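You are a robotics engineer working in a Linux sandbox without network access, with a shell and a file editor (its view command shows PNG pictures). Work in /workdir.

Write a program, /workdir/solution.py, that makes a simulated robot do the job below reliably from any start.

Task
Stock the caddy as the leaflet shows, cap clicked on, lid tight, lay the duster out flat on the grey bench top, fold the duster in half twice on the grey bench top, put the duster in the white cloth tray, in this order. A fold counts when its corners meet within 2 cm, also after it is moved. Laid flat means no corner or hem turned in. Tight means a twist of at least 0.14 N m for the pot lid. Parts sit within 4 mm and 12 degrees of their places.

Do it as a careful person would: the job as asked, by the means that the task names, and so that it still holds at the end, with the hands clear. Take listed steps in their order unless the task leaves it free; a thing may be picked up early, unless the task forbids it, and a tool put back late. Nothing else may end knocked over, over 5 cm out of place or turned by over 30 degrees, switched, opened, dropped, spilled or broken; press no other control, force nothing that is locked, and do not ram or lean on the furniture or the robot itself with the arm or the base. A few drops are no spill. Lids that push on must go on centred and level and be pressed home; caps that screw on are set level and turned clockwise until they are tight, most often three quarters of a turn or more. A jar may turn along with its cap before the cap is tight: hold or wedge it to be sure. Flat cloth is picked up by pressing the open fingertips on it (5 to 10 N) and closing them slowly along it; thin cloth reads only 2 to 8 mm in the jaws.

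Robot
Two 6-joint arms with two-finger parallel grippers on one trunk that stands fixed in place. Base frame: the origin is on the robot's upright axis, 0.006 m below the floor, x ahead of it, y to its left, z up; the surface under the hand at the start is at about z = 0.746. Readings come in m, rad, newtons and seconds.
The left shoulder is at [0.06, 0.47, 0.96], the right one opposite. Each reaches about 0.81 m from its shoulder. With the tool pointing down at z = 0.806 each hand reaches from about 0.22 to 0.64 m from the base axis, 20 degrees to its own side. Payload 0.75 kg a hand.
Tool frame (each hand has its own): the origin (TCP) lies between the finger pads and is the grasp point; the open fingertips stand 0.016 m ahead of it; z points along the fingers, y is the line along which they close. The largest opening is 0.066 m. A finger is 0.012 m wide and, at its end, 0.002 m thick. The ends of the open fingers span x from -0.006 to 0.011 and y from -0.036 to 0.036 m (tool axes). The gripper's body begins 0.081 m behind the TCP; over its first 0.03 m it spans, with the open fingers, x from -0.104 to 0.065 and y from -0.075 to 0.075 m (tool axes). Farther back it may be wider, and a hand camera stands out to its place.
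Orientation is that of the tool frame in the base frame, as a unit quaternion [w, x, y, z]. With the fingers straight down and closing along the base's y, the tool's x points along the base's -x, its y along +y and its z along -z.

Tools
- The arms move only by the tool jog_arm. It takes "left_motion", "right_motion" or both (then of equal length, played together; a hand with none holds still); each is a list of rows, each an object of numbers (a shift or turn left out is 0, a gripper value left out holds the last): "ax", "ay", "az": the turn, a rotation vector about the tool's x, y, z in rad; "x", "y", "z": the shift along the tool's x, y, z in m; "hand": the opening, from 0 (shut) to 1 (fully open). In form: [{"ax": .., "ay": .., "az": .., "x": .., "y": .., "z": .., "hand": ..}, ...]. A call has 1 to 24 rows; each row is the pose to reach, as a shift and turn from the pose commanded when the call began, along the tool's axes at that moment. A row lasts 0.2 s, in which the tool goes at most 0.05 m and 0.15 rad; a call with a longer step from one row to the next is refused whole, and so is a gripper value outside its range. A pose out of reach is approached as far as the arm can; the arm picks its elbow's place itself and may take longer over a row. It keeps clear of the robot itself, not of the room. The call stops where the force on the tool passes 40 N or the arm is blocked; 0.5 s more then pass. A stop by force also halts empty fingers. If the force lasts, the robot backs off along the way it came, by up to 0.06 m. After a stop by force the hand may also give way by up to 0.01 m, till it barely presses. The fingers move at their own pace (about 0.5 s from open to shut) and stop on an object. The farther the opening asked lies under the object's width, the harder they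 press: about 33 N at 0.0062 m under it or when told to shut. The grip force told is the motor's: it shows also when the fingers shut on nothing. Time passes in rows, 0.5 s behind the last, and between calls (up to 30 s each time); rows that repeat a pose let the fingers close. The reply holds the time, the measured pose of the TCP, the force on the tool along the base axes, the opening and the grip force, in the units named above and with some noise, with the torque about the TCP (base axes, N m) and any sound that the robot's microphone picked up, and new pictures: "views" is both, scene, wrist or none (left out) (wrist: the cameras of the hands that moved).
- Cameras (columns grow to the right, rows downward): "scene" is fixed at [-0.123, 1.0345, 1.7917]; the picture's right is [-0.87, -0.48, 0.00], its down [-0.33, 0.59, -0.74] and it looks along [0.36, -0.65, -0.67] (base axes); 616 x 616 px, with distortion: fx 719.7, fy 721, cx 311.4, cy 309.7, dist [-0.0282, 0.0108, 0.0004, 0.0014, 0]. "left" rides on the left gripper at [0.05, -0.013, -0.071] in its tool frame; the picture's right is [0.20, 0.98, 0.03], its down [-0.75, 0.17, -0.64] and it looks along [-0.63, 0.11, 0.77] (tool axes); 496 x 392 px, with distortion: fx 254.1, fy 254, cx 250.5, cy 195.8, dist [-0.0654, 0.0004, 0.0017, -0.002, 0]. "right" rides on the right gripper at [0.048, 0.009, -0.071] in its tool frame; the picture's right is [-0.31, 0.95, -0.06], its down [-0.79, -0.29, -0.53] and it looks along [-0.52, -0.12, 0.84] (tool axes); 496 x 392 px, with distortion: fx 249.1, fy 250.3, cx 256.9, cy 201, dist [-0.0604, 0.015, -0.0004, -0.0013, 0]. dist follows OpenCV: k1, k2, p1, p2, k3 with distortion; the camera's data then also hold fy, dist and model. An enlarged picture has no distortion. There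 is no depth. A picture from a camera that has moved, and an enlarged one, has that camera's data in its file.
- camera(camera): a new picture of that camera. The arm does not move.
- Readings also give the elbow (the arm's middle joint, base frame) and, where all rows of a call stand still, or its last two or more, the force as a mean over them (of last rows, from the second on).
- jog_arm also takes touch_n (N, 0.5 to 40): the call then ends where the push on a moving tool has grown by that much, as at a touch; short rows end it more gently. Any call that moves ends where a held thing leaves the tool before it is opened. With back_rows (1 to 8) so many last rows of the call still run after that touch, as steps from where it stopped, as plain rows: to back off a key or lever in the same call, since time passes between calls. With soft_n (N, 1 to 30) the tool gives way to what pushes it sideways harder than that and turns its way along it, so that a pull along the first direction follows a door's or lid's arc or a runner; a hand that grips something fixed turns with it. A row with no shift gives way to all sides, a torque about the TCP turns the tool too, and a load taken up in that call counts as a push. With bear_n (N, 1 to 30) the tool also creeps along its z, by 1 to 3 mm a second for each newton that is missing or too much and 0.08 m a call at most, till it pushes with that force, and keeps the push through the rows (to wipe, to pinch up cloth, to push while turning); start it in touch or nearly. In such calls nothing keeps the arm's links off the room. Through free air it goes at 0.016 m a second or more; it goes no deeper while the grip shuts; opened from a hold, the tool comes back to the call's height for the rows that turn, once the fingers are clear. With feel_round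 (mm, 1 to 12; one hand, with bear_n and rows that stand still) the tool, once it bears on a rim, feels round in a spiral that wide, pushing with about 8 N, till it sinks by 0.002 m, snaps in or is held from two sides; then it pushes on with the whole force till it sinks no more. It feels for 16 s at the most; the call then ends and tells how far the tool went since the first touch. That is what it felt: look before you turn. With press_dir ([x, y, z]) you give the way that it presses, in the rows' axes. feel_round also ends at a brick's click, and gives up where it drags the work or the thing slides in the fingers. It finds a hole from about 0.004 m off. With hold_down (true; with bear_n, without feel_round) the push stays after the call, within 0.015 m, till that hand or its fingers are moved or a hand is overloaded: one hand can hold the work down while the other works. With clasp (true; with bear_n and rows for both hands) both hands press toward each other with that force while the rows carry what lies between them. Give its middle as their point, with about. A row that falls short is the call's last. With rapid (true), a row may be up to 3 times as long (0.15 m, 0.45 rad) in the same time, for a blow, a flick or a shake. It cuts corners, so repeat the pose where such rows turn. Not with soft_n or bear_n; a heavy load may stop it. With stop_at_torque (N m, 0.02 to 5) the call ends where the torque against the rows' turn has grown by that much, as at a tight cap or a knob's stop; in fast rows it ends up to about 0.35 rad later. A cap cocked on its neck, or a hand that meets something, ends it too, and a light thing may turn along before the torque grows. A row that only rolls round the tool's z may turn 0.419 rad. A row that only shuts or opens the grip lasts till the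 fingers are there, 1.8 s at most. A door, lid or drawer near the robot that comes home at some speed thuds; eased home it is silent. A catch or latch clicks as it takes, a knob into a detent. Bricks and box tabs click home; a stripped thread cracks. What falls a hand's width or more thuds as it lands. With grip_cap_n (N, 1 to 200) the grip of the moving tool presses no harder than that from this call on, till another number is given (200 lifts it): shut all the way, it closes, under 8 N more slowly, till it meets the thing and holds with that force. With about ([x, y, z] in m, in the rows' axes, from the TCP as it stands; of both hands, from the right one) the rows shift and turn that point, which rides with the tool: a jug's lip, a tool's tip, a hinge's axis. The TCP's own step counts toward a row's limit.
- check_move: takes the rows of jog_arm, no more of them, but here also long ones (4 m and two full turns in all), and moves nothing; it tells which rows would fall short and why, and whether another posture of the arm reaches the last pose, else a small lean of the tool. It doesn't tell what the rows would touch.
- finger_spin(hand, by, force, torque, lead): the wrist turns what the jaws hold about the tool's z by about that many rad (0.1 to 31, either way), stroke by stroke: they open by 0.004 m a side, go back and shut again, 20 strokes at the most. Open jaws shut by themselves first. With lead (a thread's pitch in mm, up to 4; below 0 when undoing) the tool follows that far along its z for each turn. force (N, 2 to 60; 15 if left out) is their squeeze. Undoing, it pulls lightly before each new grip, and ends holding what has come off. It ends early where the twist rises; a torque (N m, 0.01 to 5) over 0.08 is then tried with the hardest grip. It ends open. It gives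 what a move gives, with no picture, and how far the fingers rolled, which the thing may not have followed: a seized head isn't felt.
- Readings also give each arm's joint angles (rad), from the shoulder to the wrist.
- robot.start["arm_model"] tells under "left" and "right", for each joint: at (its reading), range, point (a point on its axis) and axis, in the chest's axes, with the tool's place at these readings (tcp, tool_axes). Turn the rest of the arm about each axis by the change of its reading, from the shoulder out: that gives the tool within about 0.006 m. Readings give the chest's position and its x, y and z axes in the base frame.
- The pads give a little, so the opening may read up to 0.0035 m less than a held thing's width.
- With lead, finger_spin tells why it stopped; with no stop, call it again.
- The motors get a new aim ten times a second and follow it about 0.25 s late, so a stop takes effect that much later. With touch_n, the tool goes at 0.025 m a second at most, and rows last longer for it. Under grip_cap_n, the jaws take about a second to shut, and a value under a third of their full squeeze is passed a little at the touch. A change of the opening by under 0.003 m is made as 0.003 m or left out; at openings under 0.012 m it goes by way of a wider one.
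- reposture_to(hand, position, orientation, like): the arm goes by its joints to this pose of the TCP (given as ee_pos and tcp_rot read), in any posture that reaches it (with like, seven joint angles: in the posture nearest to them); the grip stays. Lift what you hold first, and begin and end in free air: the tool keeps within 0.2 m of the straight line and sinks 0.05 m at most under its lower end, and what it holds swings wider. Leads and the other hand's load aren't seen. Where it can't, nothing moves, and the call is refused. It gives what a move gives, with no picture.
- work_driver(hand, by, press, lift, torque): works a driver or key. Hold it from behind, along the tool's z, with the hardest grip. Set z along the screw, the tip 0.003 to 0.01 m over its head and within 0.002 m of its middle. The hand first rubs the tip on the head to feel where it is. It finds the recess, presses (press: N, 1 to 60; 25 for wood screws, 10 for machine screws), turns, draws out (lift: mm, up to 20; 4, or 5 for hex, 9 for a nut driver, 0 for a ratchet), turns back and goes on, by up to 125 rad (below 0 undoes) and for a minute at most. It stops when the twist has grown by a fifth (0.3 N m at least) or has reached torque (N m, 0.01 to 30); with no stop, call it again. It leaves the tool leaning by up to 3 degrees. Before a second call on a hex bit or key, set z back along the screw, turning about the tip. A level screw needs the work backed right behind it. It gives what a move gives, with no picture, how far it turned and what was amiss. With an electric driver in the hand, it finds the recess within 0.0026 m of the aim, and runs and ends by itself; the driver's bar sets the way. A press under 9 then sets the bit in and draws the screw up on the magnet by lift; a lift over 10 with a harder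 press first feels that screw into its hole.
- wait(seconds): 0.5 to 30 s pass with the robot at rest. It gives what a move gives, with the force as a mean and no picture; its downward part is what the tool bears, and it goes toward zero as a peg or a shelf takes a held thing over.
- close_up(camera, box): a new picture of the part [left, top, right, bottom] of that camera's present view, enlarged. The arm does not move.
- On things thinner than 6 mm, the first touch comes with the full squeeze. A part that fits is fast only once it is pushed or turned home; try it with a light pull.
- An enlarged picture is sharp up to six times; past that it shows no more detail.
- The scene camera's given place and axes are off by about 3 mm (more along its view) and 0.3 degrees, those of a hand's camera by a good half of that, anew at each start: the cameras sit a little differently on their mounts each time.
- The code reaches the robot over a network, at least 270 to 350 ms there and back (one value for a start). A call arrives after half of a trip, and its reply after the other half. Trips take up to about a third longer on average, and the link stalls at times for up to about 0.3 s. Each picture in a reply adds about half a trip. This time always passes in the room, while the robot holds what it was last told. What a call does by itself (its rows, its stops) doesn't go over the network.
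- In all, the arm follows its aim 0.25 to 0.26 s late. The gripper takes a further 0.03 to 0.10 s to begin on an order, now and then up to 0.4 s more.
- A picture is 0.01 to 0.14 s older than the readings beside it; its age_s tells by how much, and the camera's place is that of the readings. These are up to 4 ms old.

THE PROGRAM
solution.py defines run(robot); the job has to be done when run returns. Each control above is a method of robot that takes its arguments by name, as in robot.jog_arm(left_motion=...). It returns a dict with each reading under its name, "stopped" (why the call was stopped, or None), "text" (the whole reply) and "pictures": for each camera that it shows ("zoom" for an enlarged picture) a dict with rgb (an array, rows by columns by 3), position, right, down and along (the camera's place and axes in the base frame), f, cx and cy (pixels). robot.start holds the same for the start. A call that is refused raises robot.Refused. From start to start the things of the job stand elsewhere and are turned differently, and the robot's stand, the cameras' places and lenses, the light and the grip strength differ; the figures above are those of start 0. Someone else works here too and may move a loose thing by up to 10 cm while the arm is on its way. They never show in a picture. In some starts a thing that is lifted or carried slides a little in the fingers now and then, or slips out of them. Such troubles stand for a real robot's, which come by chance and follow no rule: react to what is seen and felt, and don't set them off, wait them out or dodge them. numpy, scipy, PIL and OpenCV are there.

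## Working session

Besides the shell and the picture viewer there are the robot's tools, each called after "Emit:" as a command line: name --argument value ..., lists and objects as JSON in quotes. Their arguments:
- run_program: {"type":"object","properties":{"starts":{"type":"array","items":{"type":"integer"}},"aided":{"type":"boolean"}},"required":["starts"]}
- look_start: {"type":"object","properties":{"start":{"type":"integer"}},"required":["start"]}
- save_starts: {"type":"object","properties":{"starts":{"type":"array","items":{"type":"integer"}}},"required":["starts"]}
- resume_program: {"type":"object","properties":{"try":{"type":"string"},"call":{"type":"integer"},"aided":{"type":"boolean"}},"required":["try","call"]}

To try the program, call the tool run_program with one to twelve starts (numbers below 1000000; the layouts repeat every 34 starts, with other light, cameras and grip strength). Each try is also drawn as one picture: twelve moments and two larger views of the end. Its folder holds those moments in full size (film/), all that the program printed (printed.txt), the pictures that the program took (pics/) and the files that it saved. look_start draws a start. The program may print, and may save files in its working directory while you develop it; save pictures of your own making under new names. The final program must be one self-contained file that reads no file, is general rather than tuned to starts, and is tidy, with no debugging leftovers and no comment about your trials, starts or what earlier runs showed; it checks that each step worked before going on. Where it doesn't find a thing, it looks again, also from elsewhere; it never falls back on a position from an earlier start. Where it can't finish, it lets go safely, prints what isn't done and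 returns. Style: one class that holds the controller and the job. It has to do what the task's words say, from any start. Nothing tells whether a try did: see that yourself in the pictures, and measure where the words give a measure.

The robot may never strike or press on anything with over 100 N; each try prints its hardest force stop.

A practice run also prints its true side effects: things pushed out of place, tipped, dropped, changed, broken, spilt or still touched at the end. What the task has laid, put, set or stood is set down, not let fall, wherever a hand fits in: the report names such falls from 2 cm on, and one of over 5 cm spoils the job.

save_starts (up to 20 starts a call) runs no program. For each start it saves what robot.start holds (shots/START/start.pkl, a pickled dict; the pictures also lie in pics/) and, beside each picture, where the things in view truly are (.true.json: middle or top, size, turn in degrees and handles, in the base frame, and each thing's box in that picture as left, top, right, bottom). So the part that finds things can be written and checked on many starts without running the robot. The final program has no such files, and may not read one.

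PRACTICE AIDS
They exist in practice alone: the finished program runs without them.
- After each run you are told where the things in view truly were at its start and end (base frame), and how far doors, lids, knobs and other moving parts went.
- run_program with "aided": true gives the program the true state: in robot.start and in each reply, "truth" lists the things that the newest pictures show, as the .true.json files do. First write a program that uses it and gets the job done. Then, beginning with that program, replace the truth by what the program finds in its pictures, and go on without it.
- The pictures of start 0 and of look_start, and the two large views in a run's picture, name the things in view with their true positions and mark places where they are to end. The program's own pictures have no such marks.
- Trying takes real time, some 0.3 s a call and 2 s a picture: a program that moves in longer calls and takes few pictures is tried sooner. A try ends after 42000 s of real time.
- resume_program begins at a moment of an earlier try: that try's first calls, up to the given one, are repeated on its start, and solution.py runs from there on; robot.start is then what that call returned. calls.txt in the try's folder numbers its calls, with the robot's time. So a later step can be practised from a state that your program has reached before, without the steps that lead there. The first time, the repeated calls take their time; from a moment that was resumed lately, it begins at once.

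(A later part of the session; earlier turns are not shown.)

View /workdir/tmp/o.png

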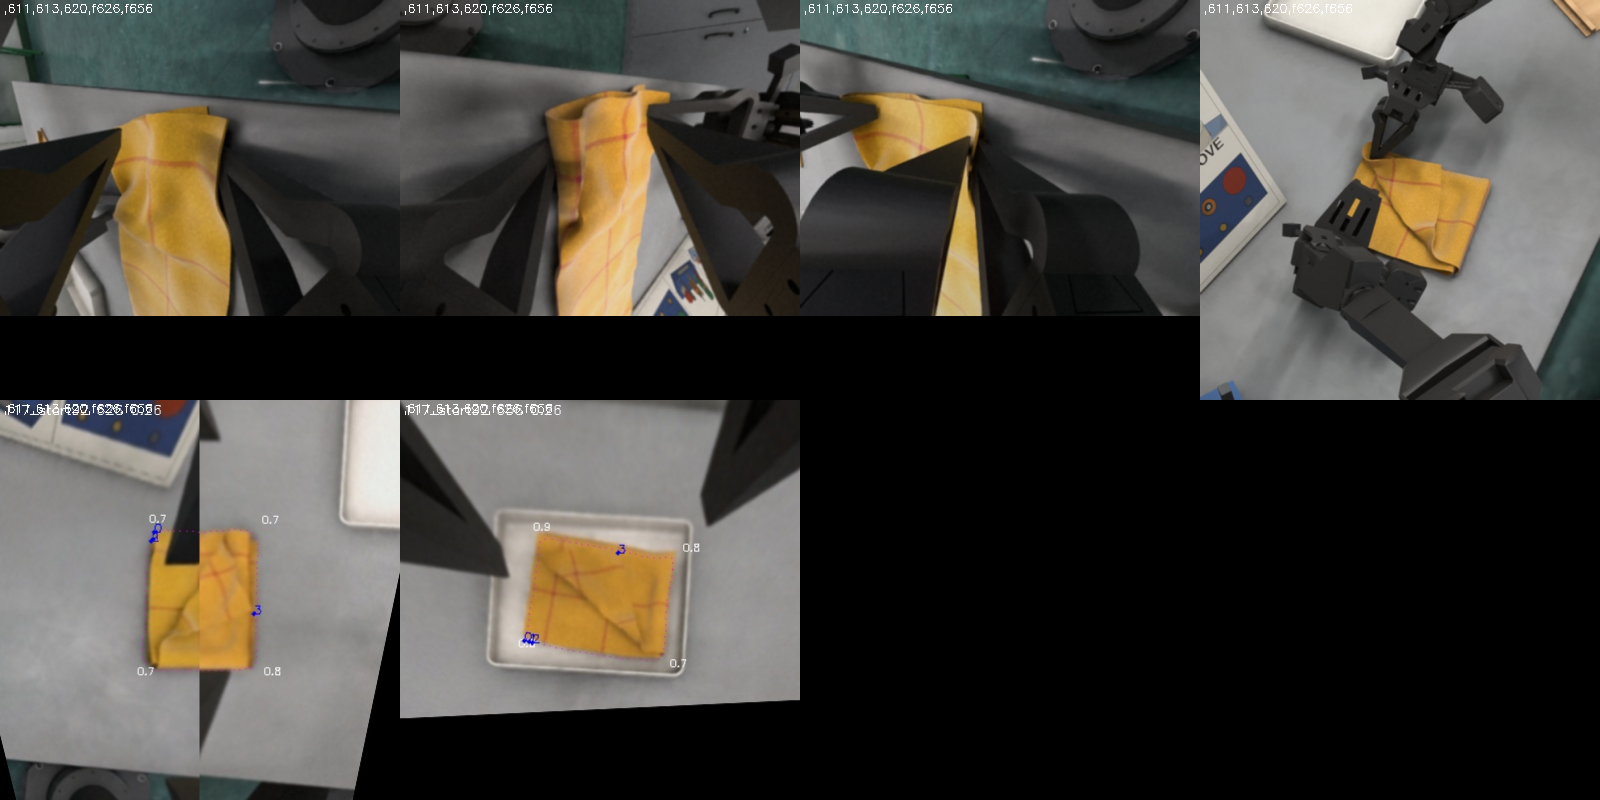

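```bash
cd /workdir && export PYTHONPATH=$PYTHONPATH:.; python dev/show.py viewing_pose rim_of rim_corners rim_box ring_depth | cut -c1-170; cat > tmp/p2.py <<'EOF'
from dev.util import *
ims=[]
for run,n in (('117_start69',527),('117_start98',509),('117_start76',462)):
    Vs=views(run);j=state(run,f'{n}_seen') if 0 else None
    d=pickle.load(open(f'runs/{run}/state_{n}_seen.pkl','rb'));c=d['place']['duster'][:3,3]
    for k in (n-1,n):
        v=load(Vs[k]);print(run,k,c,v['eye']-c);ims.append(cv2.resize(bgr(v['image']),(496,392)))
mont(ims,'tmp/o.png',2)
EOF
python tmp/p2.py
```

```text
    def viewing_pose(self, hand, target, rotation, distance):
        return pose(rotation, target - rotation @ (self.gaze(hand) * distance + self.mount[hand][:3, 3]))
def rim_of(share, grid):
    """The rim of the largest patch in a map of a level grid, if it is large enough for the duster."""
    mask = (cv2.GaussianBlur(share, (0, 0), 1) > 0.5).astype(np.uint8)
    mask = cv2.morphologyEx(cv2.morphologyEx(mask, cv2.MORPH_CLOSE, np.ones((5, 5))), cv2.MORPH_OPEN, np.ones((3, 3)))
    contour = max(cv2.findContours(mask, cv2.RETR_EXTERNAL, cv2.CHAIN_APPROX_NONE)[0], key=cv2.contourArea, default=None)
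    if contour is None or cv2.contourArea(contour) < 3000:
        return None
    return even_ring(ndimage.gaussian_filter1d(grid[contour[:, 0, 1], contour[:, 0, 0]], 1, axis=0, mode="wrap"))
def rim_corners(rim):
    """The corners of a cloth's rim: tip, the ways of the rim before and after it, how square it is."""
    def spot(offset):
        return np.roll(rim, -offset, 0)

    def opening(before, after):
        return np.arctan2(np.cross(after, before)[:, 2], (after * before).sum(1)) % (2 * np.pi)

    sharp = opening(spot(-9) - rim, spot(9) - rim) + opening(spot(-20) - rim, spot(20) - rim)
    before, after = unit(spot(-32) - spot(-4)), unit(spot(32) - spot(4))
    crooked = np.max([length(np.cross(spot(way * offset) - spot(way * 4), side))
                      for way, side in ((-1, before), (1, after)) for offset in range(0, 32, 4)], 0)
    square = np.exp(-((opening(before, after) - np.pi / 2) / 0.35) ** 2 - (crooked / 0.007) ** 2)
    tips = np.flatnonzero((sharp == ndimage.minimum_filter1d(sharp, 25, mode="wrap")) & (sharp < 5.2))
    return [(rim[i], before[i], after[i], square[i]) for i in tips]
def rim_box(rim):
    """The four-sided figure whose sides run along most of a rim, anticlockwise, a long side first."""
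    box = np.c_[cv2.boxPoints(cv2.minAreaRect(rim[:, :2].astype(np.float32))), np.full(4, rim[0, 2])]
    box = box[::1 if ring_area(box) > 0 else -1]
    nearest = segment_gap(rim[:, None], box, np.roll(box, -1, 0)).argmin(1)
    lines = []
    for side in range(4):
        points = np.vstack([rim[nearest == side], box[side], box[(side + 1) % 4]])
        dx, dy, x, y = cv2.fitLine(1000 * points[:, :2].astype(np.float32), cv2.DIST_HUBER, 0, 0.01, 0.001).ravel()
        lines.append([dy, -dx, (dx * y - dy * x) / 1000])
    meets = np.cross(np.roll(lines, 1, 0), lines)
    box[:, :2] = meets[:, :2] / meets[:, 2:]
    return np.roll(box, int(length(box[1] - box[0]) < length(box[2] - box[1])), 0)
def ring_depth(ring, points):
    """How far points lie inside a closed line."""
    return np.array([cv2.pointPolygonTest(ring[:, :2].astype(np.float32), point[:2].tolist(), True) for point in points])
117_start69 526 [ 0.45 -0.04  0.75] [-0.13  0.22  0.38]
117_start69 527 [ 0.45 -0.04  0.75] [ 0.02 -0.23  0.38]
117_start98 508 [ 0.46 -0.08  0.73] [-0.13  0.2   0.38]
117_start98 509 [ 0.46 -0.08  0.73] [ 0.02 -0.24  0.38]
117_start76 461 [ 0.4  -0.01  0.74] [-0.12  0.21  0.38]
117_start76 462 [ 0.4  -0.01  0.74] [ 0.03 -0.24  0.38]
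```

View /workdir/tmp/o.png

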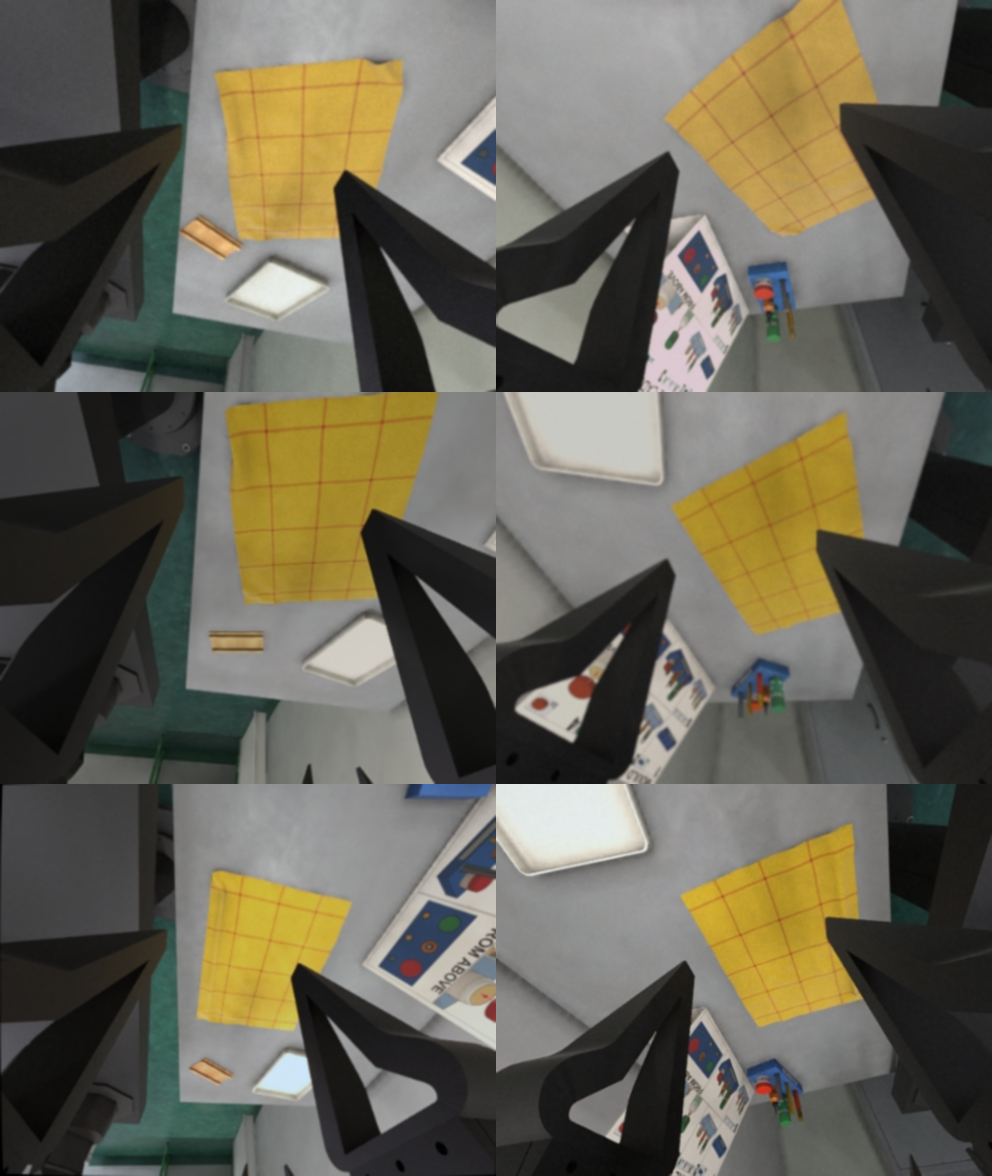

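```bash
cd /workdir && export PYTHONPATH=$PYTHONPATH:.; bash tmp/n.sh '117_start69' 'rest|site|towed|PULL' 200; python - <<'EOF'
from dev.util import *
log=pickle.load(open('runs/117_start69/log.pkl','rb'));last=None
for e in log:
    for t in e['reply'].get('truth',[]):
        if t['name']=='tool rest':
            c=(tuple(t['centre']),t['yaw'])
            if c!=last: print(e['n'],c);last=c
j=state('117_start69','site');print(j.place['rest'],j.site)
EOF
f(){ awk -v a=$2 -v b=$3 '{n=substr($1,2)+0; if(n>=a&&n<=b)print}' runs/117_start$1/notes.txt | sed 's/  */ /g' | cut -c1-210; echo; }; f 70 255 354
```

```text
== 117_start69
[13 7.8] confirm rest scene 0.8093 0.3233 [ 339.65 -237.68 750.54] 75.5695 ([1.2, 7.8, 0.0], -104.0, 0)
[291 540.1] rest 0.6197 ([1.1, -1.2, 0.0], -104.0, 0) 75.572
[293 551.8] rest 0.4592 ([1.9, -1.0, 0.0], -104.0, 0) 75.2086
[327 624.0] rest 0.5593 ([1.6, -2.1, 0.0], -104.0, 0) 75.4034
[359 684.5] rest 0.5358 ([1.4, -2.5, 0.0], -104.0, 0) 75.2849
[393 751.1] site 9.3624 [ 0.06 0.15 -0. ] [ 0.46 -0.05 0.75] 0.3
[399 770.0] towed can [ 0.06 0.15 -0. ] [ 6.17 -5.45 -0.21] [-11. -4. 3.9]
[409 777.6] site 8.9211 [0. 0. 0.] [ 0.46 -0.05 0.75] 0.3
[409 777.6] MARK site real 1053 cpu 47
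[412 786.3] PULL left [ 0.46 -0.02] [-0.14 0.08] False
[421 806.5] PULL right [ 0.41 -0.1 ] [-0.01 -0.12] False
[481 922.4] PULL right [ 0.44 -0.19] [-0. 0.06] False
[490 939.1] PULL left [0.35 0.11] [-0.03 -0.05] False
1 ((0.35, -0.245, 0.755), -104.0)
296 ((0.35, -0.244, 0.755), -104.0)
297 ((0.353, -0.244, 0.755), -104.0)
426 ((0.353, -0.247, 0.755), -106.0)
453 ((0.328, -0.272, 0.755), -119.0)
[[ 0.25 -0.97  0.    0.34]
 [ 0.97  0.25  0.   -0.25]
 [ 0.    0.    1.    0.75]
 [ 0.    0.    0.    1.  ]] [[ 0.96 -0.3   0.    0.46]
 [ 0.3   0.96  0.   -0.05]
 [ 0.    0.    1.    0.75]
 [ 0.    0.    0.    1.  ]]
[257 487.0] bar brush 0.5113 ('vs truth', [4.2, -2.3, 1.1], -113.0, 96)
[257 487.0] bar rod 0.6213 ('vs truth', [3.5, -1.9, 0.9], -119.0, 90)
[257 487.0] bar stone 0.6414 ('vs truth', [3.9, -5.2, 4.4], 64.0, 98)
[257 487.0] rest 0.6307 ('vs truth', [3.2, -2.1, 0.0], -116.0, 0) 63.9038
[257 487.0] grip brush [-2.5 0. 38. ] [-1. 0. -0.]
[259 500.5] rest 0.6168 ('vs truth', [3.3, -2.1, 0.0], -116.0, 0) 63.8078
[259 500.5] sight brush 0.5967 ('vs truth', [4.0, -2.5, 0.4], -113.0, 96)
[262 506.2] pick brush [-0.12 -0.04 0.16] lean 0.3373 play 0.01 room 0.6135
[263 507.9] closed right brush 0.0136
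[270 528.7] meet 0.5688 [3.07 0.79 0.58] [ 0.25 -2.94 2.8 ] ('vs truth', [0.0, -1.4, 1.0], -80.0, 58)
[274 536.9] closed left brush 0.0136
[282 552.4] track [0.19] True [0.26 0.14 0. ] ('vs truth', [-0.4, -0.6, 0.0], 73.0, 0)
[282 552.4] load brush polish 0.1847 [ 6.97 -0.83 -3.49]
[282 552.4] fit [0.55 0.11] [ 7.26 -1.13 -3.07] [ 0.45 -2.93 -1.43] ('vs truth', [4.6, -1.0, -1.9], -39.0, 1)
[284 557.0] over [ 0.27 -0.61 3.6 ] [ 0.76 0.88 0.95 -0.24 0.95 0.59]
[285 558.9] down [-0.54 -0.03 -2.71] [-1.8 1.3 4. ]
[286 560.3] sink [ 1.56 -1.37 20.1 ] [-1.6 1.3 5.8]
[288 565.0] sink [ 4.4 -2.83 19.53] [ 3.8 -3. 10. ]
[292 567.9] track [0.21] True [-0.41 -0.2 -0. ] ('vs truth', [-0.8, -0.8, -0.0], 73.0, 0)
[292 567.9] load brush polish 0.2038 [ 3.05 1.1 -1.41]
[292 567.9] fit [0.55 0.16] [ 2.79 1.26 -1.23] [1.1 0.27 3.35] ('vs truth', [7.3, -1.8, -4.0], -43.0, 8)
[294 572.5] over [-0.1 -0.07 5.16] [ 0.76 0.85 1. -0.22 0.91 0.58]
[295 574.3] down [ 1.3 -0.39 0.83] [-0.9 0.3 1.7]
[296 577.4] down [-0.49 0.04 -3.22] [ 2.2 -2.1 1.5]
[297 578.8] sink [ 0.47 -0.48 19.33] [-2.6 2.2 4.7]
[299 583.5] sink [ 3.97 -0.13 19.09] [-1.4 2.2 5.4]
[301 588.2] sink [ 4.28 -1.47 19.09] [-2.8 3.1 5.6]
[305 591.1] track [0.23] True [0.14 0.33 0. ] ('vs truth', [-0.7, -0.5, 0.0], 73.0, 0)
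[305 591.1] load brush polish 0.1868 [ 4.73 -0.59 -0.27]
[305 591.1] fit [0.58 0.1 ] [ 4.39 -0.34 -0.08] [ 0.54 -2.31 -1.39] ('vs truth', [10.1, -2.0, -4.7], -47.0, 7)
[307 595.7] over [ 1.44 -0.8 5.33] [ 0.75 0.88 0.94 -0.19 0.97 0.55]
[308 597.5] down [ 0.87 -2.35 -2.56] [ 2.4 -0.3 1.9]
[309 599.0] sink [ 3.85 -2.75 18.05] [ 6.2 -5.3 7.8]
[313 601.9] track [0.22] True [ 0.05 -0.1 0. ] ('vs truth', [-0.6, -0.6, 0.0], 73.0, 0)
[313 601.9] load brush polish 0.1449 [ 2.58 -0.95 -0.15]
[313 601.9] fit [0.45 0.1 ] [ 2.91 -1.12 -0.17] [-0.55 -1.76 -1.14] ('vs truth', [11.8, -2.2, -4.7], -51.0, 13)
[315 606.4] over [4.19 0.82 6.75] [ 0.75 0.89 0.89 -0.18 1.02 0.52]
[316 608.5] down [ 0.62 1.96 -4.81] [ 1.5 -1. 1.6]
[317 610.0] sink [ 2.35 1.2 17.15] [-4.6 6.1 3.2]
[319 615.2] sink [ 6.14 -4.34 15.76] [ 5.2 -4.9 12.3]
[323 618.3] track [0.28] True [-0.27 -0.01 0. ] ('vs truth', [0.1, -0.6, 0.0], 73.0, 0)
[323 618.3] load brush polish 0.1974 [ 6.1 -0.88 3.9 ]
[323 618.3] fit [0.6 0.01] [ 6.05 -0.52 3.91] [ 1. -5.64 1.26] ('vs truth', [12.6, -2.1, -2.2], -62.0, 18)
[325 622.8] over [0.53 0.16 6.36] [ 0.73 0.99 0.7 -0.09 1.2 0.48]
[326 624.9] down [-0.26 1.45 -4.21] [ 5.2 -4. 11. ]
[327 626.3] sink [ 1.97 -0.08 18.48] [-6.2 6.4 6.3]
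[329 631.0] sink [ 4.92 -1.11 17.67] [ 5. -2.6 11.8]
[333 634.1] track [0.27] True [-1.6 0.25 0. ] ('vs truth', [-0.5, -0.3, 0.0], 72.0, 0)
[333 634.1] load brush polish 0.1982 [-3.47 -0.12 -1.92]
[333 634.1] fit [0.66 0. ] [-3.64 0.06 -1.97] [-0.58 3.72 4.69] ('vs truth', [11.2, -1.7, -5.5], -63.0, 19)
[334 637.2] over [-3.19 -1.11 1.62] [ 0.75 0.93 0.82 -0.15 1.11 0.52]
[335 639.1] down [ 0.85 -1.91 -3.29] [ 6.9 -6. -0.5]
[336 640.6] sink [ 0.11 -1.56 17.21] [ 6.3 -6.7 -0.5]
[337 642.2] sink [ 0.98 -1.56 17.59] [-0.5 0.4 2. ]
[339 646.9] sink [ 5.35 -1.28 17.3 ] [ 5.1 -2.7 9.2]
[343 650.0] track [0.3] True [ 0.11 -0.25 0. ] ('vs truth', [-0.4, -0.6, 0.0], 72.0, 0)
[343 650.0] load brush polish 0.2141 [-5.19 1.5 0.84]
[343 650.0] fit [0.62 0.06] [-4.78 1.57 1.07] [ 0.41 3.3 -0.76] ('vs truth', [11.2, -1.5, -4.6], -63.0, 18)
[345 654.5] over [-1.46 0.76 5.85] [ 0.76 0.86 0.97 -0.19 0.96 0.56]
[346 656.6] down [-0.1 1.02 0.89] [-0.2 0.1 1.6]
[347 659.6] down [-0.56 6.16 -3.97] [-3.6 4. 1.1]
[348 661.3] sink [ 2.63 -2.34 20.07] [-6.6 5.8 -0.2]
[350 666.0] sink [ 2.78 -3.52 18.96] [ 2. -3.2 5.6]
[351 667.4] FAILED ('brush',) the brush doesn't go in
[354 672.6] FAILED ('brush',) there is no room to set the brush down
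```

```bash
cd /workdir && python dev/show.py fit_in put_aside | cut -c1-190; grep -n "    def " src/60_stock.py | awk '{print $3}' | tr '\n' ' '
```

```text
    def fit_in(self, hand):
        """Bring the held part home in the caddy."""
        name = self.held[hand][0]
        hole, home, rim, clear = SEATS[name]
        placing = self.best_placing(hand, self.held[hand], self.seat(name), ("caddy", hole))
        if not placing:
            return self.put_aside(hand)
        self.travel(hand, self.posture(hand, shifted(placing[1], (clear - home + 0.03) * UP)))
        self.clicked = False
        for attempt in range(7):
            self.slide(hand, shifted(self.upright(hand, name), (rim - home + 0.012 + 0.006 * (name == "cap")) * UP), 0.012)
            self.check_load(hand)
            if self.load_pose(hand)[2, 2] < np.cos(0.15):
                return self.slide(hand, shifted(self.tool(hand), 0.025 * UP))
            if self.enter(hand, name, 0.002 * (attempt > 1) * heading(attempt * 2.4)) and self.sink(hand, name):
                break
            self.slide(hand, shifted(self.tool(hand), (rim + 0.005 - self.foot_height(hand)) * UP), 0.008, touching=True)
        else:
            raise RuntimeError(f"the {name} doesn't go in")
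        if name == "cap":
            for force in (10, 18, 24, 28):
                self.push(hand, force)
                if self.clicked:
                    break
            if not self.clicked and self.foot_height(hand) > home - 0.001:
                self.note('NO SNAP', (self.load_pose(hand) - self.seat(name))[:3, 3] * 1000)  #D
                raise RuntimeError("the cap doesn't click on")
        self.place[name] = self.load_pose(hand)
        self.seated.append(name)
        self.let_go(hand)
    def put_aside(self, hand):
        """Set the load down on the bench where it can be taken better, and draw the hand back."""
        name = self.held[hand][0]
        placings = (self.best_placing(hand, self.held[hand], goal)
                    for goal in self.waysides(name, self.load_pose(hand)[:3, 3], hand))
        _, tool = next(filter(None, placings), (0, None))
        if tool is None:
            raise RuntimeError(f"there is no room to set the {name} down")
        self.travel(hand, self.posture(hand, shifted(tool, 0.045 * UP)))
        self.approach(hand, tool, (0.008,))
        self.slide(hand, shifted(tool, -0.003 * UP), 0.005, touching=True)
        self.place[name] = self.load_pose(hand)
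        if name not in BARS:
            self.place[name] = pose(np.eye(3), flat(self.place[name][:3, 3]) + self.level * UP)
        self.let_go(hand)
        if name in BARS:
            self.lost[name] = self.extent(name, self.place.pop(name)).mean(0)
ease(self, best_hold(self, best_placing(self, best_carry(self, seat(self, waysides(self, load_pose(self, holds(self, sight(self, close_on(self, sees(self, pick(self, put_aside(self, let_go(self, meeting(self, hand_over(self, fit_load(views, stretched(self, drag(self, fetch_bar(self, fetch(self, track_caddy(self, check_load(self, upright(self, foot_height(self, enter(self, sink(self, fit_in(self, caddy_views(self): check_seat(self, outline(eye): lid_stroke(self, wedged(self, twist(self, aims(tools, tighten_lid(self): here(tools): 
```

```bash
cd /workdir && export PYTHONPATH=$PYTHONPATH:.; python dev/show.py fit_load check_load waysides hand_over enter sink upright | cut -c1-190; python tmp/show.py 4 400 117_start70:f270,f282,f323
```

```text
    def fit_load(views, name, guess, pivot):
        """The pose of a held part, which may have slid or swung between the pads: (score, pose)."""
        outline, spread = outline_of(name, True), [0.015, 0.05, 0.05 * (name in BARS), 0.002, 0.0012, 0.003]
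        rolls = (0.0, np.pi / 6) if name == "rod" else (0.0,)
        options = [polish(views, outline, guess @ pose(about_z(roll), 0), spread, pivot) for roll in rolls]
        slides = np.array([guess @ shifted(hinge(about_y(pitch), pivot), [x, 0, z]) for pitch, x, z in itertools.product(
            sorted(np.arange(-14, 15) * 0.06, key=abs), np.arange(-3, 4) * 0.003, np.arange(-6, 7) * 0.003)])
        scores = np.mean([agreement(view, outline, slides, 0.002) for view in views], 0)
        score, frame = polish(views, outline, slides[scores.argmax()], spread, pivot)
        return max(options + [(score - 0.04, frame)], key=lambda entry: entry[0])
    def check_load(self, hand):
        """Measure how a part sits in the hand, and where the caddy under it stands."""
        name = self.held[hand][0]
        points = np.vstack([self.extent(name, self.load_pose(hand), 0.008),
                            carry(self.seat(name, CADDY_SIZE[2]), box_corners((0.06, 0.06, 0)))])
        views = [self.look(hand, points), self.look("scene", points)]
        guess, pivot = self.load_pose(hand), GRIP_AT[name] * UP
        self.track_caddy(views[0])
        spread = np.array([0.015, 0.05, 0.05 * (name in BARS), 0.002, 0.001, 0.003])
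        score, frame = self.fit_load(views, name, guess, pivot)
        self.note('load', name, 'polish', score, (frame - guess)[:3, 3] * 1000)  #D
        frame, found, _ = fit_pose(views, outline_of(name, True), frame, spread / 2, (0.0012, 0.0007), pivot)
        self.note('   fit', found, (frame - guess)[:3, 3] * 1000, np.degrees(turn_vector((inverse(guess) @ frame)[:3, :3])), self.miss(name, frame))  #D
        for view in views: self.draw(view, [outline_of(name), caddy_outline], [frame, self.place["caddy"]], 'held_' + name)  #D
        self.held[hand] = (name, inverse(self.tool(hand)) @ frame)
    def waysides(self, name, near, mover):
        """Poses on the bench with room for a thing, in reach of the hands that need it, the best first."""
        spots = self.work_area(0.02)
        room = np.min([distance_to(other, frame, spots + 0.008 * UP)
                       for other, frame in self.place.items() if other != name], 0) - 0.035 * (name in BARS)
        reach = np.array([length(flat(spots - SHOULDER[hand])) for hand in (HANDS if name in BARS else (mover, self.stocker))])
        cost = 0.5 * length(flat(spots - near)) - 4 * np.minimum(room, 0.08) + np.abs(reach - 0.5).sum(0)
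        good = (room > 0.04) & (reach.min(0) > 0.3) & (reach.max(0) < 0.68) & (self.bench_margin(spots) > 0.05)
        stances = [np.eye(4)]
        if name in BARS:
            stances = [pose(about_y(way * np.pi / 2), [-way * HEIGHT[name] / 2, 0, RADIUS[name] + 0.002]) for way in (-1, 1)]
        return [shifted(stance, spot) for spot in spots[good][np.argsort(cost[good])][:60:6] for stance in stances]
    def hand_over(self, giver):
        """Pass a bar that one hand holds across to the other, which takes it by its upper end."""
        taker, name = OTHER[giver], self.held[giver][0]
        grips = [grip_of(GRIP_AT[name], lean) for lean in LEANS]
        placings = [self.best_placing(taker, (name, grip), self.seat(name), ("caddy",)) for grip in grips]
        grip = grips[np.argmax([placing[0] - 0.1 * rank if placing else -9 for rank, placing in enumerate(placings)])]
        tools = self.meeting(giver, grip)
        relation = inverse(tools[giver] @ self.held[giver][1]) @ tools[taker]
        self.travel(giver, self.posture(giver, tools[giver]))
        frame = self.load_pose(giver)
        start = shifted(frame @ relation, 0.06 * frame[:3, 2])
        self.follow({taker: self.route(taker, self.posture(taker, shifted(start, 0.04 * flat(frame[:3, 2]))))
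                     + self.straight_path(taker, shifted(start, 0.04 * flat(frame[:3, 2])), start)}, {taker: 0.04})
        views = [self.look(hand, self.extent(name, frame, 0.01)) for hand in HANDS]
        score, seen = self.fit_load(views, name, frame, carry(inverse(self.held[giver][1]), PADS) * UP)
        self.note('meet', score, (inverse(frame) @ seen)[:3, 3] * 1000, np.degrees(turn_vector((inverse(frame) @ seen)[:3, :3])), self.miss(name, seen))  #D
        for view in views: self.draw(view, outline_of(name), seen, 'meet_' + name)  #D
        if score > 0.2:
            self.held[giver] = (name, inverse(self.tool(giver)) @ seen)
            if seen[:3, 2] @ frame[:3, 2] < np.cos(0.15):
                return self.slide(taker, shifted(start, 0.06 * flat(frame[:3, 2])))
        tool = self.load_pose(giver) @ relation
        self.approach(taker, tool, (0.045, 0.012, 0.0), -frame[:3, 2])
        self.close_on(taker, name, tool @ grip)
        self.held[giver] = None
        self.set_jaws(giver, 0.034)
        self.slide(giver, self.tool(giver) @ pose(np.eye(3), -0.05 * UP))
        spine = self.arm_spine(taker, self.q[taker])[:, :3]
        self.follow({giver: self.route(giver, self.resting_posture(giver, self.caddy_corners(), spine))})
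    def enter(self, hand, name, aside):
        """Lower a part past the rim, stirring it if it stands on that; gives whether it went in."""
        _, home, rim, _ = SEATS[name]
        tool = shifted(self.upright(hand, name), aside + (rim - home) * UP)
        for gap in (0.008, 0.0035):
            if gap > 0.005 or self.foot_height(hand) > rim + gap + 0.001:
                self.approach(hand, tool, (gap,))
        self.note('over', (self.load_pose(hand) - self.seat(name, rim))[:3, 3] * 1000, self.q[hand])  #D
        self.slide(hand, shifted(tool, -0.004 * UP), 0.003, touching=True)
        for radius in (0.0025, 0.0035, 0.0045, 0.006, 0.0):
            self.note('down', (self.load_pose(hand) - self.seat(name, rim))[:3, 3] * 1000, self.force(hand))  #D
            if self.foot_height(hand) < rim - 0.0025:
                return True
            if radius:
                self.stir(hand, radius)
        return False
    def sink(self, hand, name):
        """Lower a part that has entered; gives whether it got home without leaning over."""
        _, home, rim, _ = SEATS[name]
        urge, stalls = 0.0, 0
        while stalls < 4:
            before = self.foot_height(hand)
            goal = max(before - (0.005 if before > rim - 0.006 else 0.009), home - 0.002)
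            self.slide(hand, shifted(self.upright(hand, name), (goal - home - urge) * UP), 0.005, touching=True)
            self.note('sink', (self.load_pose(hand) - self.seat(name))[:3, 3] * 1000, self.force(hand))  #D
            height = self.foot_height(hand)
            if length(flat((self.load_pose(hand) - self.seat(name))[:3, 3])) > 0.003 + 0.25 * (rim - height):
                return False
            if height < home + 0.002 or name == "cap":
                break
            urge = np.clip(urge + 0.6 * (height - goal), 0.0, 0.005)
            if height > before - 0.002:
                stalls += 1
                self.stir(hand, 0.003)
        if stalls and name in BARS and self.foot_height(hand) < home + 0.004:
            self.check_load(hand)
            return self.load_pose(hand)[2, 2] > np.cos(0.12) and length((self.load_pose(hand) - self.seat(name))[:3, 3]) < 0.014
        return name == "cap" or self.foot_height(hand) < home + 0.004
    def upright(self, hand, name):
        """The tool pose near the present one that has the load upright at its seat."""
        frame = self.load_pose(hand)
        return pose(swing(frame[:3, 2], UP) @ frame[:3, :3], self.seat(name)[:3, 3]) @ inverse(self.held[hand][1])
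```

View /workdir/tmp/o.png

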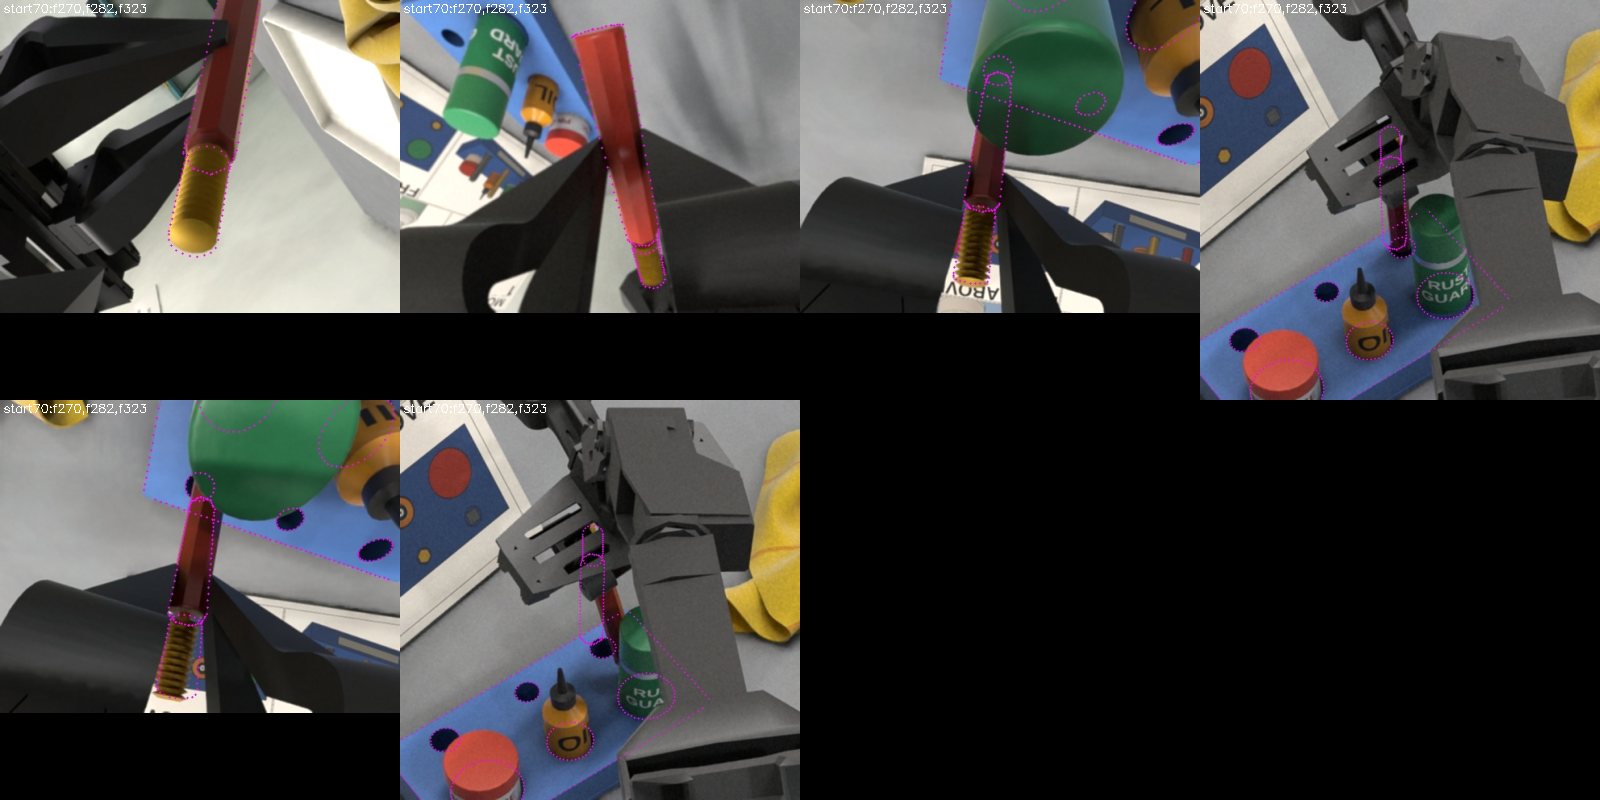

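```bash
cd /workdir && python - <<'EOF'
import glob,re,numpy as np
R=[]
for f in sorted(glob.glob('runs/09[2-9]*/notes.txt')+glob.glob('runs/117*/notes.txt')):
    L=open(f).read().split('\n')
    for a,b in zip(L,L[1:]):
        m=re.search(r'\[(\d+) .*load (\w+) polish ([-\d.]+)',a)
        t=re.search(r"truth', (\[.*?\])",b)
        if m and t: R.append((f[5:-10],int(m[1]),m[2],float(m[3]),np.hypot(*eval(t[1])[:2])))
for n in 'can oil pot cap lid brush rod stone'.split():
    r=np.array([x[3:] for x in R if x[2]==n]);print(n,len(r),np.percentile(r[:,0],[0,5,10,25,50]).round(2),[(lo,int(k.sum()),round(float(np.median(r[k,1])),1),round(float(r[k,1].max()),1)) for lo,hi in((0,.25),(.25,.32),(.32,.4),(.4,1)) for k in [(r[:,0]>=lo)&(r[:,0]<hi)] if k.any()])
print([(x[0],x[1],x[2],round(x[3],2),round(float(x[4]),1)) for x in R if x[4]>3.5 and '70' not in x[0]])
EOF
python dev/show.py best_placing ease
```

```text
can 60 [0.26 0.33 0.36 0.4  0.52] [(0.25, 2, 0.7, 0.8), (0.32, 13, 0.8, 4.3), (0.4, 45, 0.7, 1.4)]
oil 46 [0.31 0.36 0.38 0.43 0.5 ] [(0.25, 1, 0.8, 0.8), (0.32, 8, 0.7, 1.3), (0.4, 37, 0.7, 2.0)]
pot 49 [0.46 0.48 0.51 0.61 0.7 ] [(0.4, 49, 0.8, 1.9)]
cap 45 [0.33 0.33 0.35 0.43 0.51] [(0.32, 9, 1.4, 2.7), (0.4, 36, 0.7, 1.6)]
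lid 45 [0.3  0.37 0.38 0.42 0.54] [(0.25, 1, 3.5, 3.5), (0.32, 6, 0.7, 1.6), (0.4, 38, 0.8, 3.1)]
brush 69 [0.14 0.18 0.2  0.25 0.32] [(0, 16, 5.7, 12.8), (0.25, 19, 1.0, 4.5), (0.32, 25, 0.9, 2.6), (0.4, 9, 0.7, 1.1)]
rod 55 [0.46 0.51 0.57 0.64 0.74] [(0.4, 55, 0.7, 11.1)]
stone 46 [0.4  0.47 0.49 0.56 0.59] [(0.32, 1, 1.7, 1.7), (0.4, 45, 0.8, 6.9)]
[('095_start41', 360, 'brush', 0.28, 4.5), ('095_start41', 375, 'brush', 0.28, 4.4), ('095_start42', 535, 'rod', 0.56, 4.1), ('095_start42', 546, 'rod', 0.64, 5.6), ('095_start42', 551, 'rod', 0.52, 10.0), ('095_start52', 103, 'can', 0.37, 4.3), ('095_start52', 116, 'can', 0.33, 3.8), ('117_start92', 311, 'brush', 0.18, 6.7), ('117_start92', 323, 'brush', 0.19, 6.2), ('117_start92', 334, 'brush', 0.18, 5.1), ('117_start92', 346, 'brush', 0.22, 3.8), ('117_start92', 435, 'stone', 0.6, 6.9), ('117_start98', 314, 'brush', 0.22, 4.7), ('117_start98', 328, 'brush', 0.25, 4.2), ('117_start98', 366, 'rod', 0.49, 11.1)]
    def best_placing(self, hand, load, goal, skip=()):
        """The best tool pose that gives a held thing a pose, turned about the upright at will."""
        name, grip = load
        options = []
        for yaw in np.arange(32) * np.pi / 16:
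            tool = hinge(about_z(yaw), carry(goal, HEIGHT[name] / 2 * UP)) @ goal @ inverse(grip)
            ease = self.ease(hand, tool, 2 * RADIUS[name] + 0.008, skip, load)
            if ease is not None:
                options.append((ease + 0.2 * (name == "stone" and abs(np.sin(2 * yaw)) < 0.1), tool))
        return max(options, key=lambda option: option[0], default=None)
    def ease(self, hand, tool, width, skip, load=None, rises=(0.02, 0.045, 0.075), least=0.0005):
        """How good a pose is that is reached from above: the more, the better; None if it won't do."""
        q = self.posture(hand, tool)
        if joint_room(q) < -0.07 or carry(tool, hand_points(width))[:, 2].min() < self.level - 0.003:
            return None
        way = [q] + [self.posture(hand, shifted(tool, rise * UP)) for rise in rises]
        room = min(map(joint_room, way))
        gap = min(self.clearance(hand, p, width, (*skip, "bench", "duster"), load) for p in way)
        if gap < least or room < -0.07 or np.abs(way[-1] - q).max() > 0.8:
            return None
        return (min(gap, 0.015) * 50 + min(room, 0.2) + 15 * min(room, 0.0) - 0.08 * (abs(q[3]) + abs(q[5]))
                - 2 * max(0.0, 0.95 - q[2]))
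```

```bash
cd /workdir && export PYTHONPATH=$PYTHONPATH:.; python dev/show.py outline_of agreement polish contrast | cut -c1-190; grep -n "HUES" -A4 src/10_head.py | head; grep -n '"brush"' src/10_head.py; cat > tmp/p3.py <<'EOF'
from dev.util import *
ims=[]
for run,n in (('117_start70',282),('117_start92',311),('117_start98',314)):
    Vs=views(run)
    for k in (n-1,n):
        v=load(Vs[k]);f=sorted(glob.glob(f'runs/{run}/fit_{n}_*held*'))[k-n+1]
        for im in (cv2.imread(f),cv2.cvtColor((tint(v,'red')*255).astype(np.uint8),cv2.COLOR_GRAY2BGR)): ims.append(cv2.resize(im,(400,340)))
mont(ims,'tmp/o.png',4)
EOF
python tmp/p3.py
```

```text
def outline_of(name, close=False):
    """The function that gives a thing's edges for a place of the eye."""
    if close and name == "rod":
        return lambda eye: [(points, directions, "any") for points, directions, _ in bar_outline(name, eye)]
    if close and name in BANDS:
        return lambda eye: close_outline(name, eye)
    if name in BANDS:
        return lambda eye: band_outline(BANDS[name], eye)
    if name in BARS:
        return lambda eye: bar_outline(name, eye)
    if name == "caddy":
        return caddy_outline
    if name == "leaflet":
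        board = np.array([EX, unit(LEAFLET_RISE), 0 * UP])
        edges = (frame_outline((box_corners((0.138, 0.069, 0)) + [0.13, 0.0655, 0]) @ board, "blue") * 2
                 + frame_outline(box_corners((LEAFLET_WIDTH, length(LEAFLET_RISE), 0)) @ board
                                 + LEAFLET_RISE / 2, "any"))
    elif name == "tray":
        edges = frame_outline(box_corners(TRAY_SIZE), "light")
    else:
        edges = frame_outline(box_corners(REST_PLATE), "wood") + [
            edge for side in (-1, 1) for edge in frame_outline(box_corners(REST_RAIL) + side * RAIL_AT * EX, "any")[1::2]]
    return lambda eye: edges
def agreement(view, outline, frames, gap):
    """For each of some like poses, how well an outline lies on edges with its colours inside."""
    eye, scores = carry(inverse(frames[0]), view["eye"]), [np.zeros((len(frames), 1))]
    shown = [np.ones((len(frames), 1))]
    gap = max(gap, 1.2 * length(eye) / view["lens"][0, 0])
    for points, directions, colour in outline(eye):
        across = gap * unit(np.cross(eye - points, directions))
        inner, outer = (project(view, side @ frames[:, :3, :3].transpose(0, 2, 1) + frames[:, None, :3, 3])
                        for side in (points + across, points - across))
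        score = contrast(sample(view["image"], inner), sample(view["image"], outer))
        if colour != "any":
            score *= sample(tint(view, colour), inner)
        if colour in HUES:
            score *= 1 - 0.7 * sample(tint(view, colour), outer)
        shown.append(in_picture(view, inner) & in_picture(view, outer))
        scores.append(score * shown[-1])
    return np.hstack(scores).mean(1) / max(np.hstack(shown)[0].mean(), 0.7)
def polish(views, outline, start, spread, pivot):
    """Search at random round a pose for the one that agrees best with some views: (score, pose)."""
    random, to_pivot = np.random.default_rng(0), pose(np.eye(3), pivot)
    middle, shape = np.zeros(6), np.eye(6)
    for gap in (0.003, 0.0025, 0.002, 0.0015, 0.0012, 0.001, 0.0008, 0.0007, 0.0007):
        draws = middle + np.vstack([np.zeros(6), random.normal(size=(200, 6)) @ np.linalg.cholesky(shape).T])
        frames = start @ to_pivot @ np.array([nudge(draw * spread) for draw in draws]) @ inverse(to_pivot)
        scores = np.mean([agreement(view, outline, frames, gap) for view in views], 0)
        order = np.argsort(0.002 * (draws ** 2).sum(1) - scores)
        best = draws[order[:20]]
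        middle, shape = best.mean(0), 0.15 * shape + 0.85 * np.cov(best.T)
    return scores[order[0]], frames[order[0]]
def contrast(first, second):
    """How plainly two colours differ, from 0 to 1."""
    step = length(first - second) / (0.3 + 0.2 * length(first + second))
    return step / (step + 0.12)
100:HUES = {"blue": (216, 26, 0.28), "green": (136, 32, 0.2), "red": (1, 22, 0.33),
101-        "orange": (28, 19, 0.38), "yellow": (42, 21, 0.21), "wood": (34, 24, 0.2), "brass": (42, 21, 0.56),
102-        "cloth": (38, 30, 0.3)}
103-LOOK_ALIKES = (("can", "cap"), ("oil", "pot", "rest", "rod"), ("pot", "duster"), ("lid", "brush"))
104-
71:         "rod": (-0.005, -0.031, 0.00785), "brush": (-0.064, -0.031, 0.00835)}
73:          "brush": 0.007, "rod": 0.006, "stone": 0.006}
75:          "brush": 0.112, "rod": 0.11, "stone": 0.1}
77:           "brush": 0.072, "rod": 0.086, "stone": 0.078}
79:LOW_GRIP_AT = {"brush": 0.038, "rod": 0.048, "stone": 0.042}
84:         "lid": ("pot", 0.0535, 0.059, 0.059), "brush": ("brush", 0.007, 0.03, 0.03),
95:BARS = {"brush": (8, 0.08, "red"), "rod": (6, 0.11, "brass"), "stone": (4, 0.1, "slate")}
103:LOOK_ALIKES = (("can", "cap"), ("oil", "pot", "rest", "rod"), ("pot", "duster"), ("lid", "brush"))
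```

View /workdir/tmp/o.png

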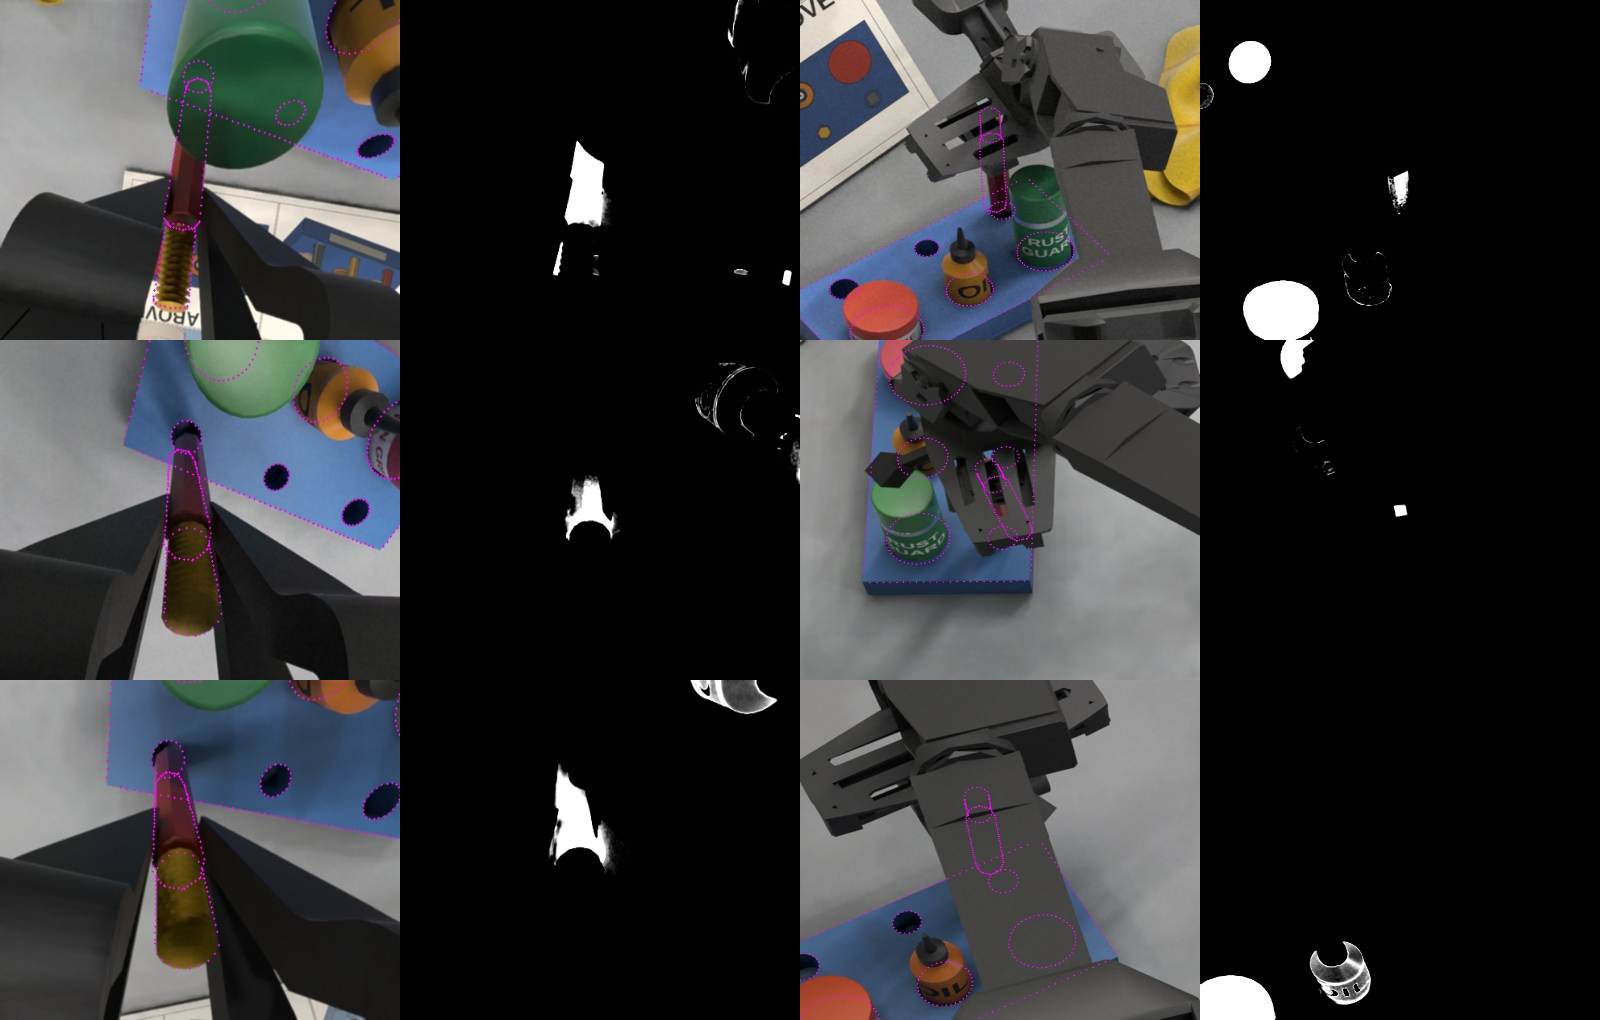

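```bash
cd /workdir && export PYTHONPATH=$PYTHONPATH:.; python dev/show.py bar_outline let_go | cut -c1-190; cat > tmp/e4.py <<'EOF'
from dev.ed import *
sub('10_head.py','''        "cloth": (38, 30, 0.3)}''','''        "cloth": (38, 30, 0.3), "maroon": (325, 58, 0.17)}''')
sub('20_vision.py','''    if close and name == "rod":
        return lambda eye: [(points, directions, "any") for points, directions, _ in bar_outline(name, eye)]
''','''    if close and name in BARS:
        return lambda eye: [(points, directions, {"brass": "any", "red": "maroon"}.get(colour, colour))
                            for points, directions, colour in bar_outline(name, eye)]
''')
EOF
python tmp/e4.py; python build.py -; sed -i "s/'red'/'maroon'/" tmp/p3.py; python tmp/p3.py
```

```text
def bar_outline(name, eye):
    """The edges of a bar that are seen from the eye; two of its sides face along y."""
    sides, high, colour = BARS[name]
    angles = np.pi / 2 + np.arange(sides) * 2 * np.pi / sides
    seen = heading(angles) @ eye > RADIUS[name] + 0.02 * length(eye)
    low = RADIUS[name] / np.cos(np.pi / sides) * heading(angles - np.pi / sides)
    top, edges = low + high * UP, band_outline(BRISTLES, eye) if name == "brush" else []
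    for i in range(sides):
        after = (i + 1) % sides
        if seen[i - 1] and not seen[i]:
            edges.append(line_outline(low[i], top[i], colour, 0.004))
        elif seen[i] and not seen[i - 1]:
            edges.append(line_outline(top[i], low[i], colour, 0.004))
        elif seen[i] and sides < 8:
            edges.append(line_outline(top[i], low[i], "any", 0.0015 * sides))
        if seen[i] != (eye[2] > high):
            edges.append(line_outline(*top[[after, i] if seen[i] else [i, after]], colour, 0.001))
        if seen[i] != (eye[2] < 0):
            edges.append(line_outline(*low[[i, after] if seen[i] else [after, i]], colour, 0.001))
    return edges
    def let_go(self, hand):
        name = self.held[hand][0]
        rise = self.extent(name, self.load_pose(hand))[:, 2].max() - carry(self.tool(hand), TIPS)[2] + 0.035
        self.set_jaws(hand, 2 * RADIUS[name] + 0.009)
        self.held[hand] = None
        self.slide(hand, shifted(self.tool(hand), rise * UP))
UNKNOWN in_tool
unused: {'work'} set()
```

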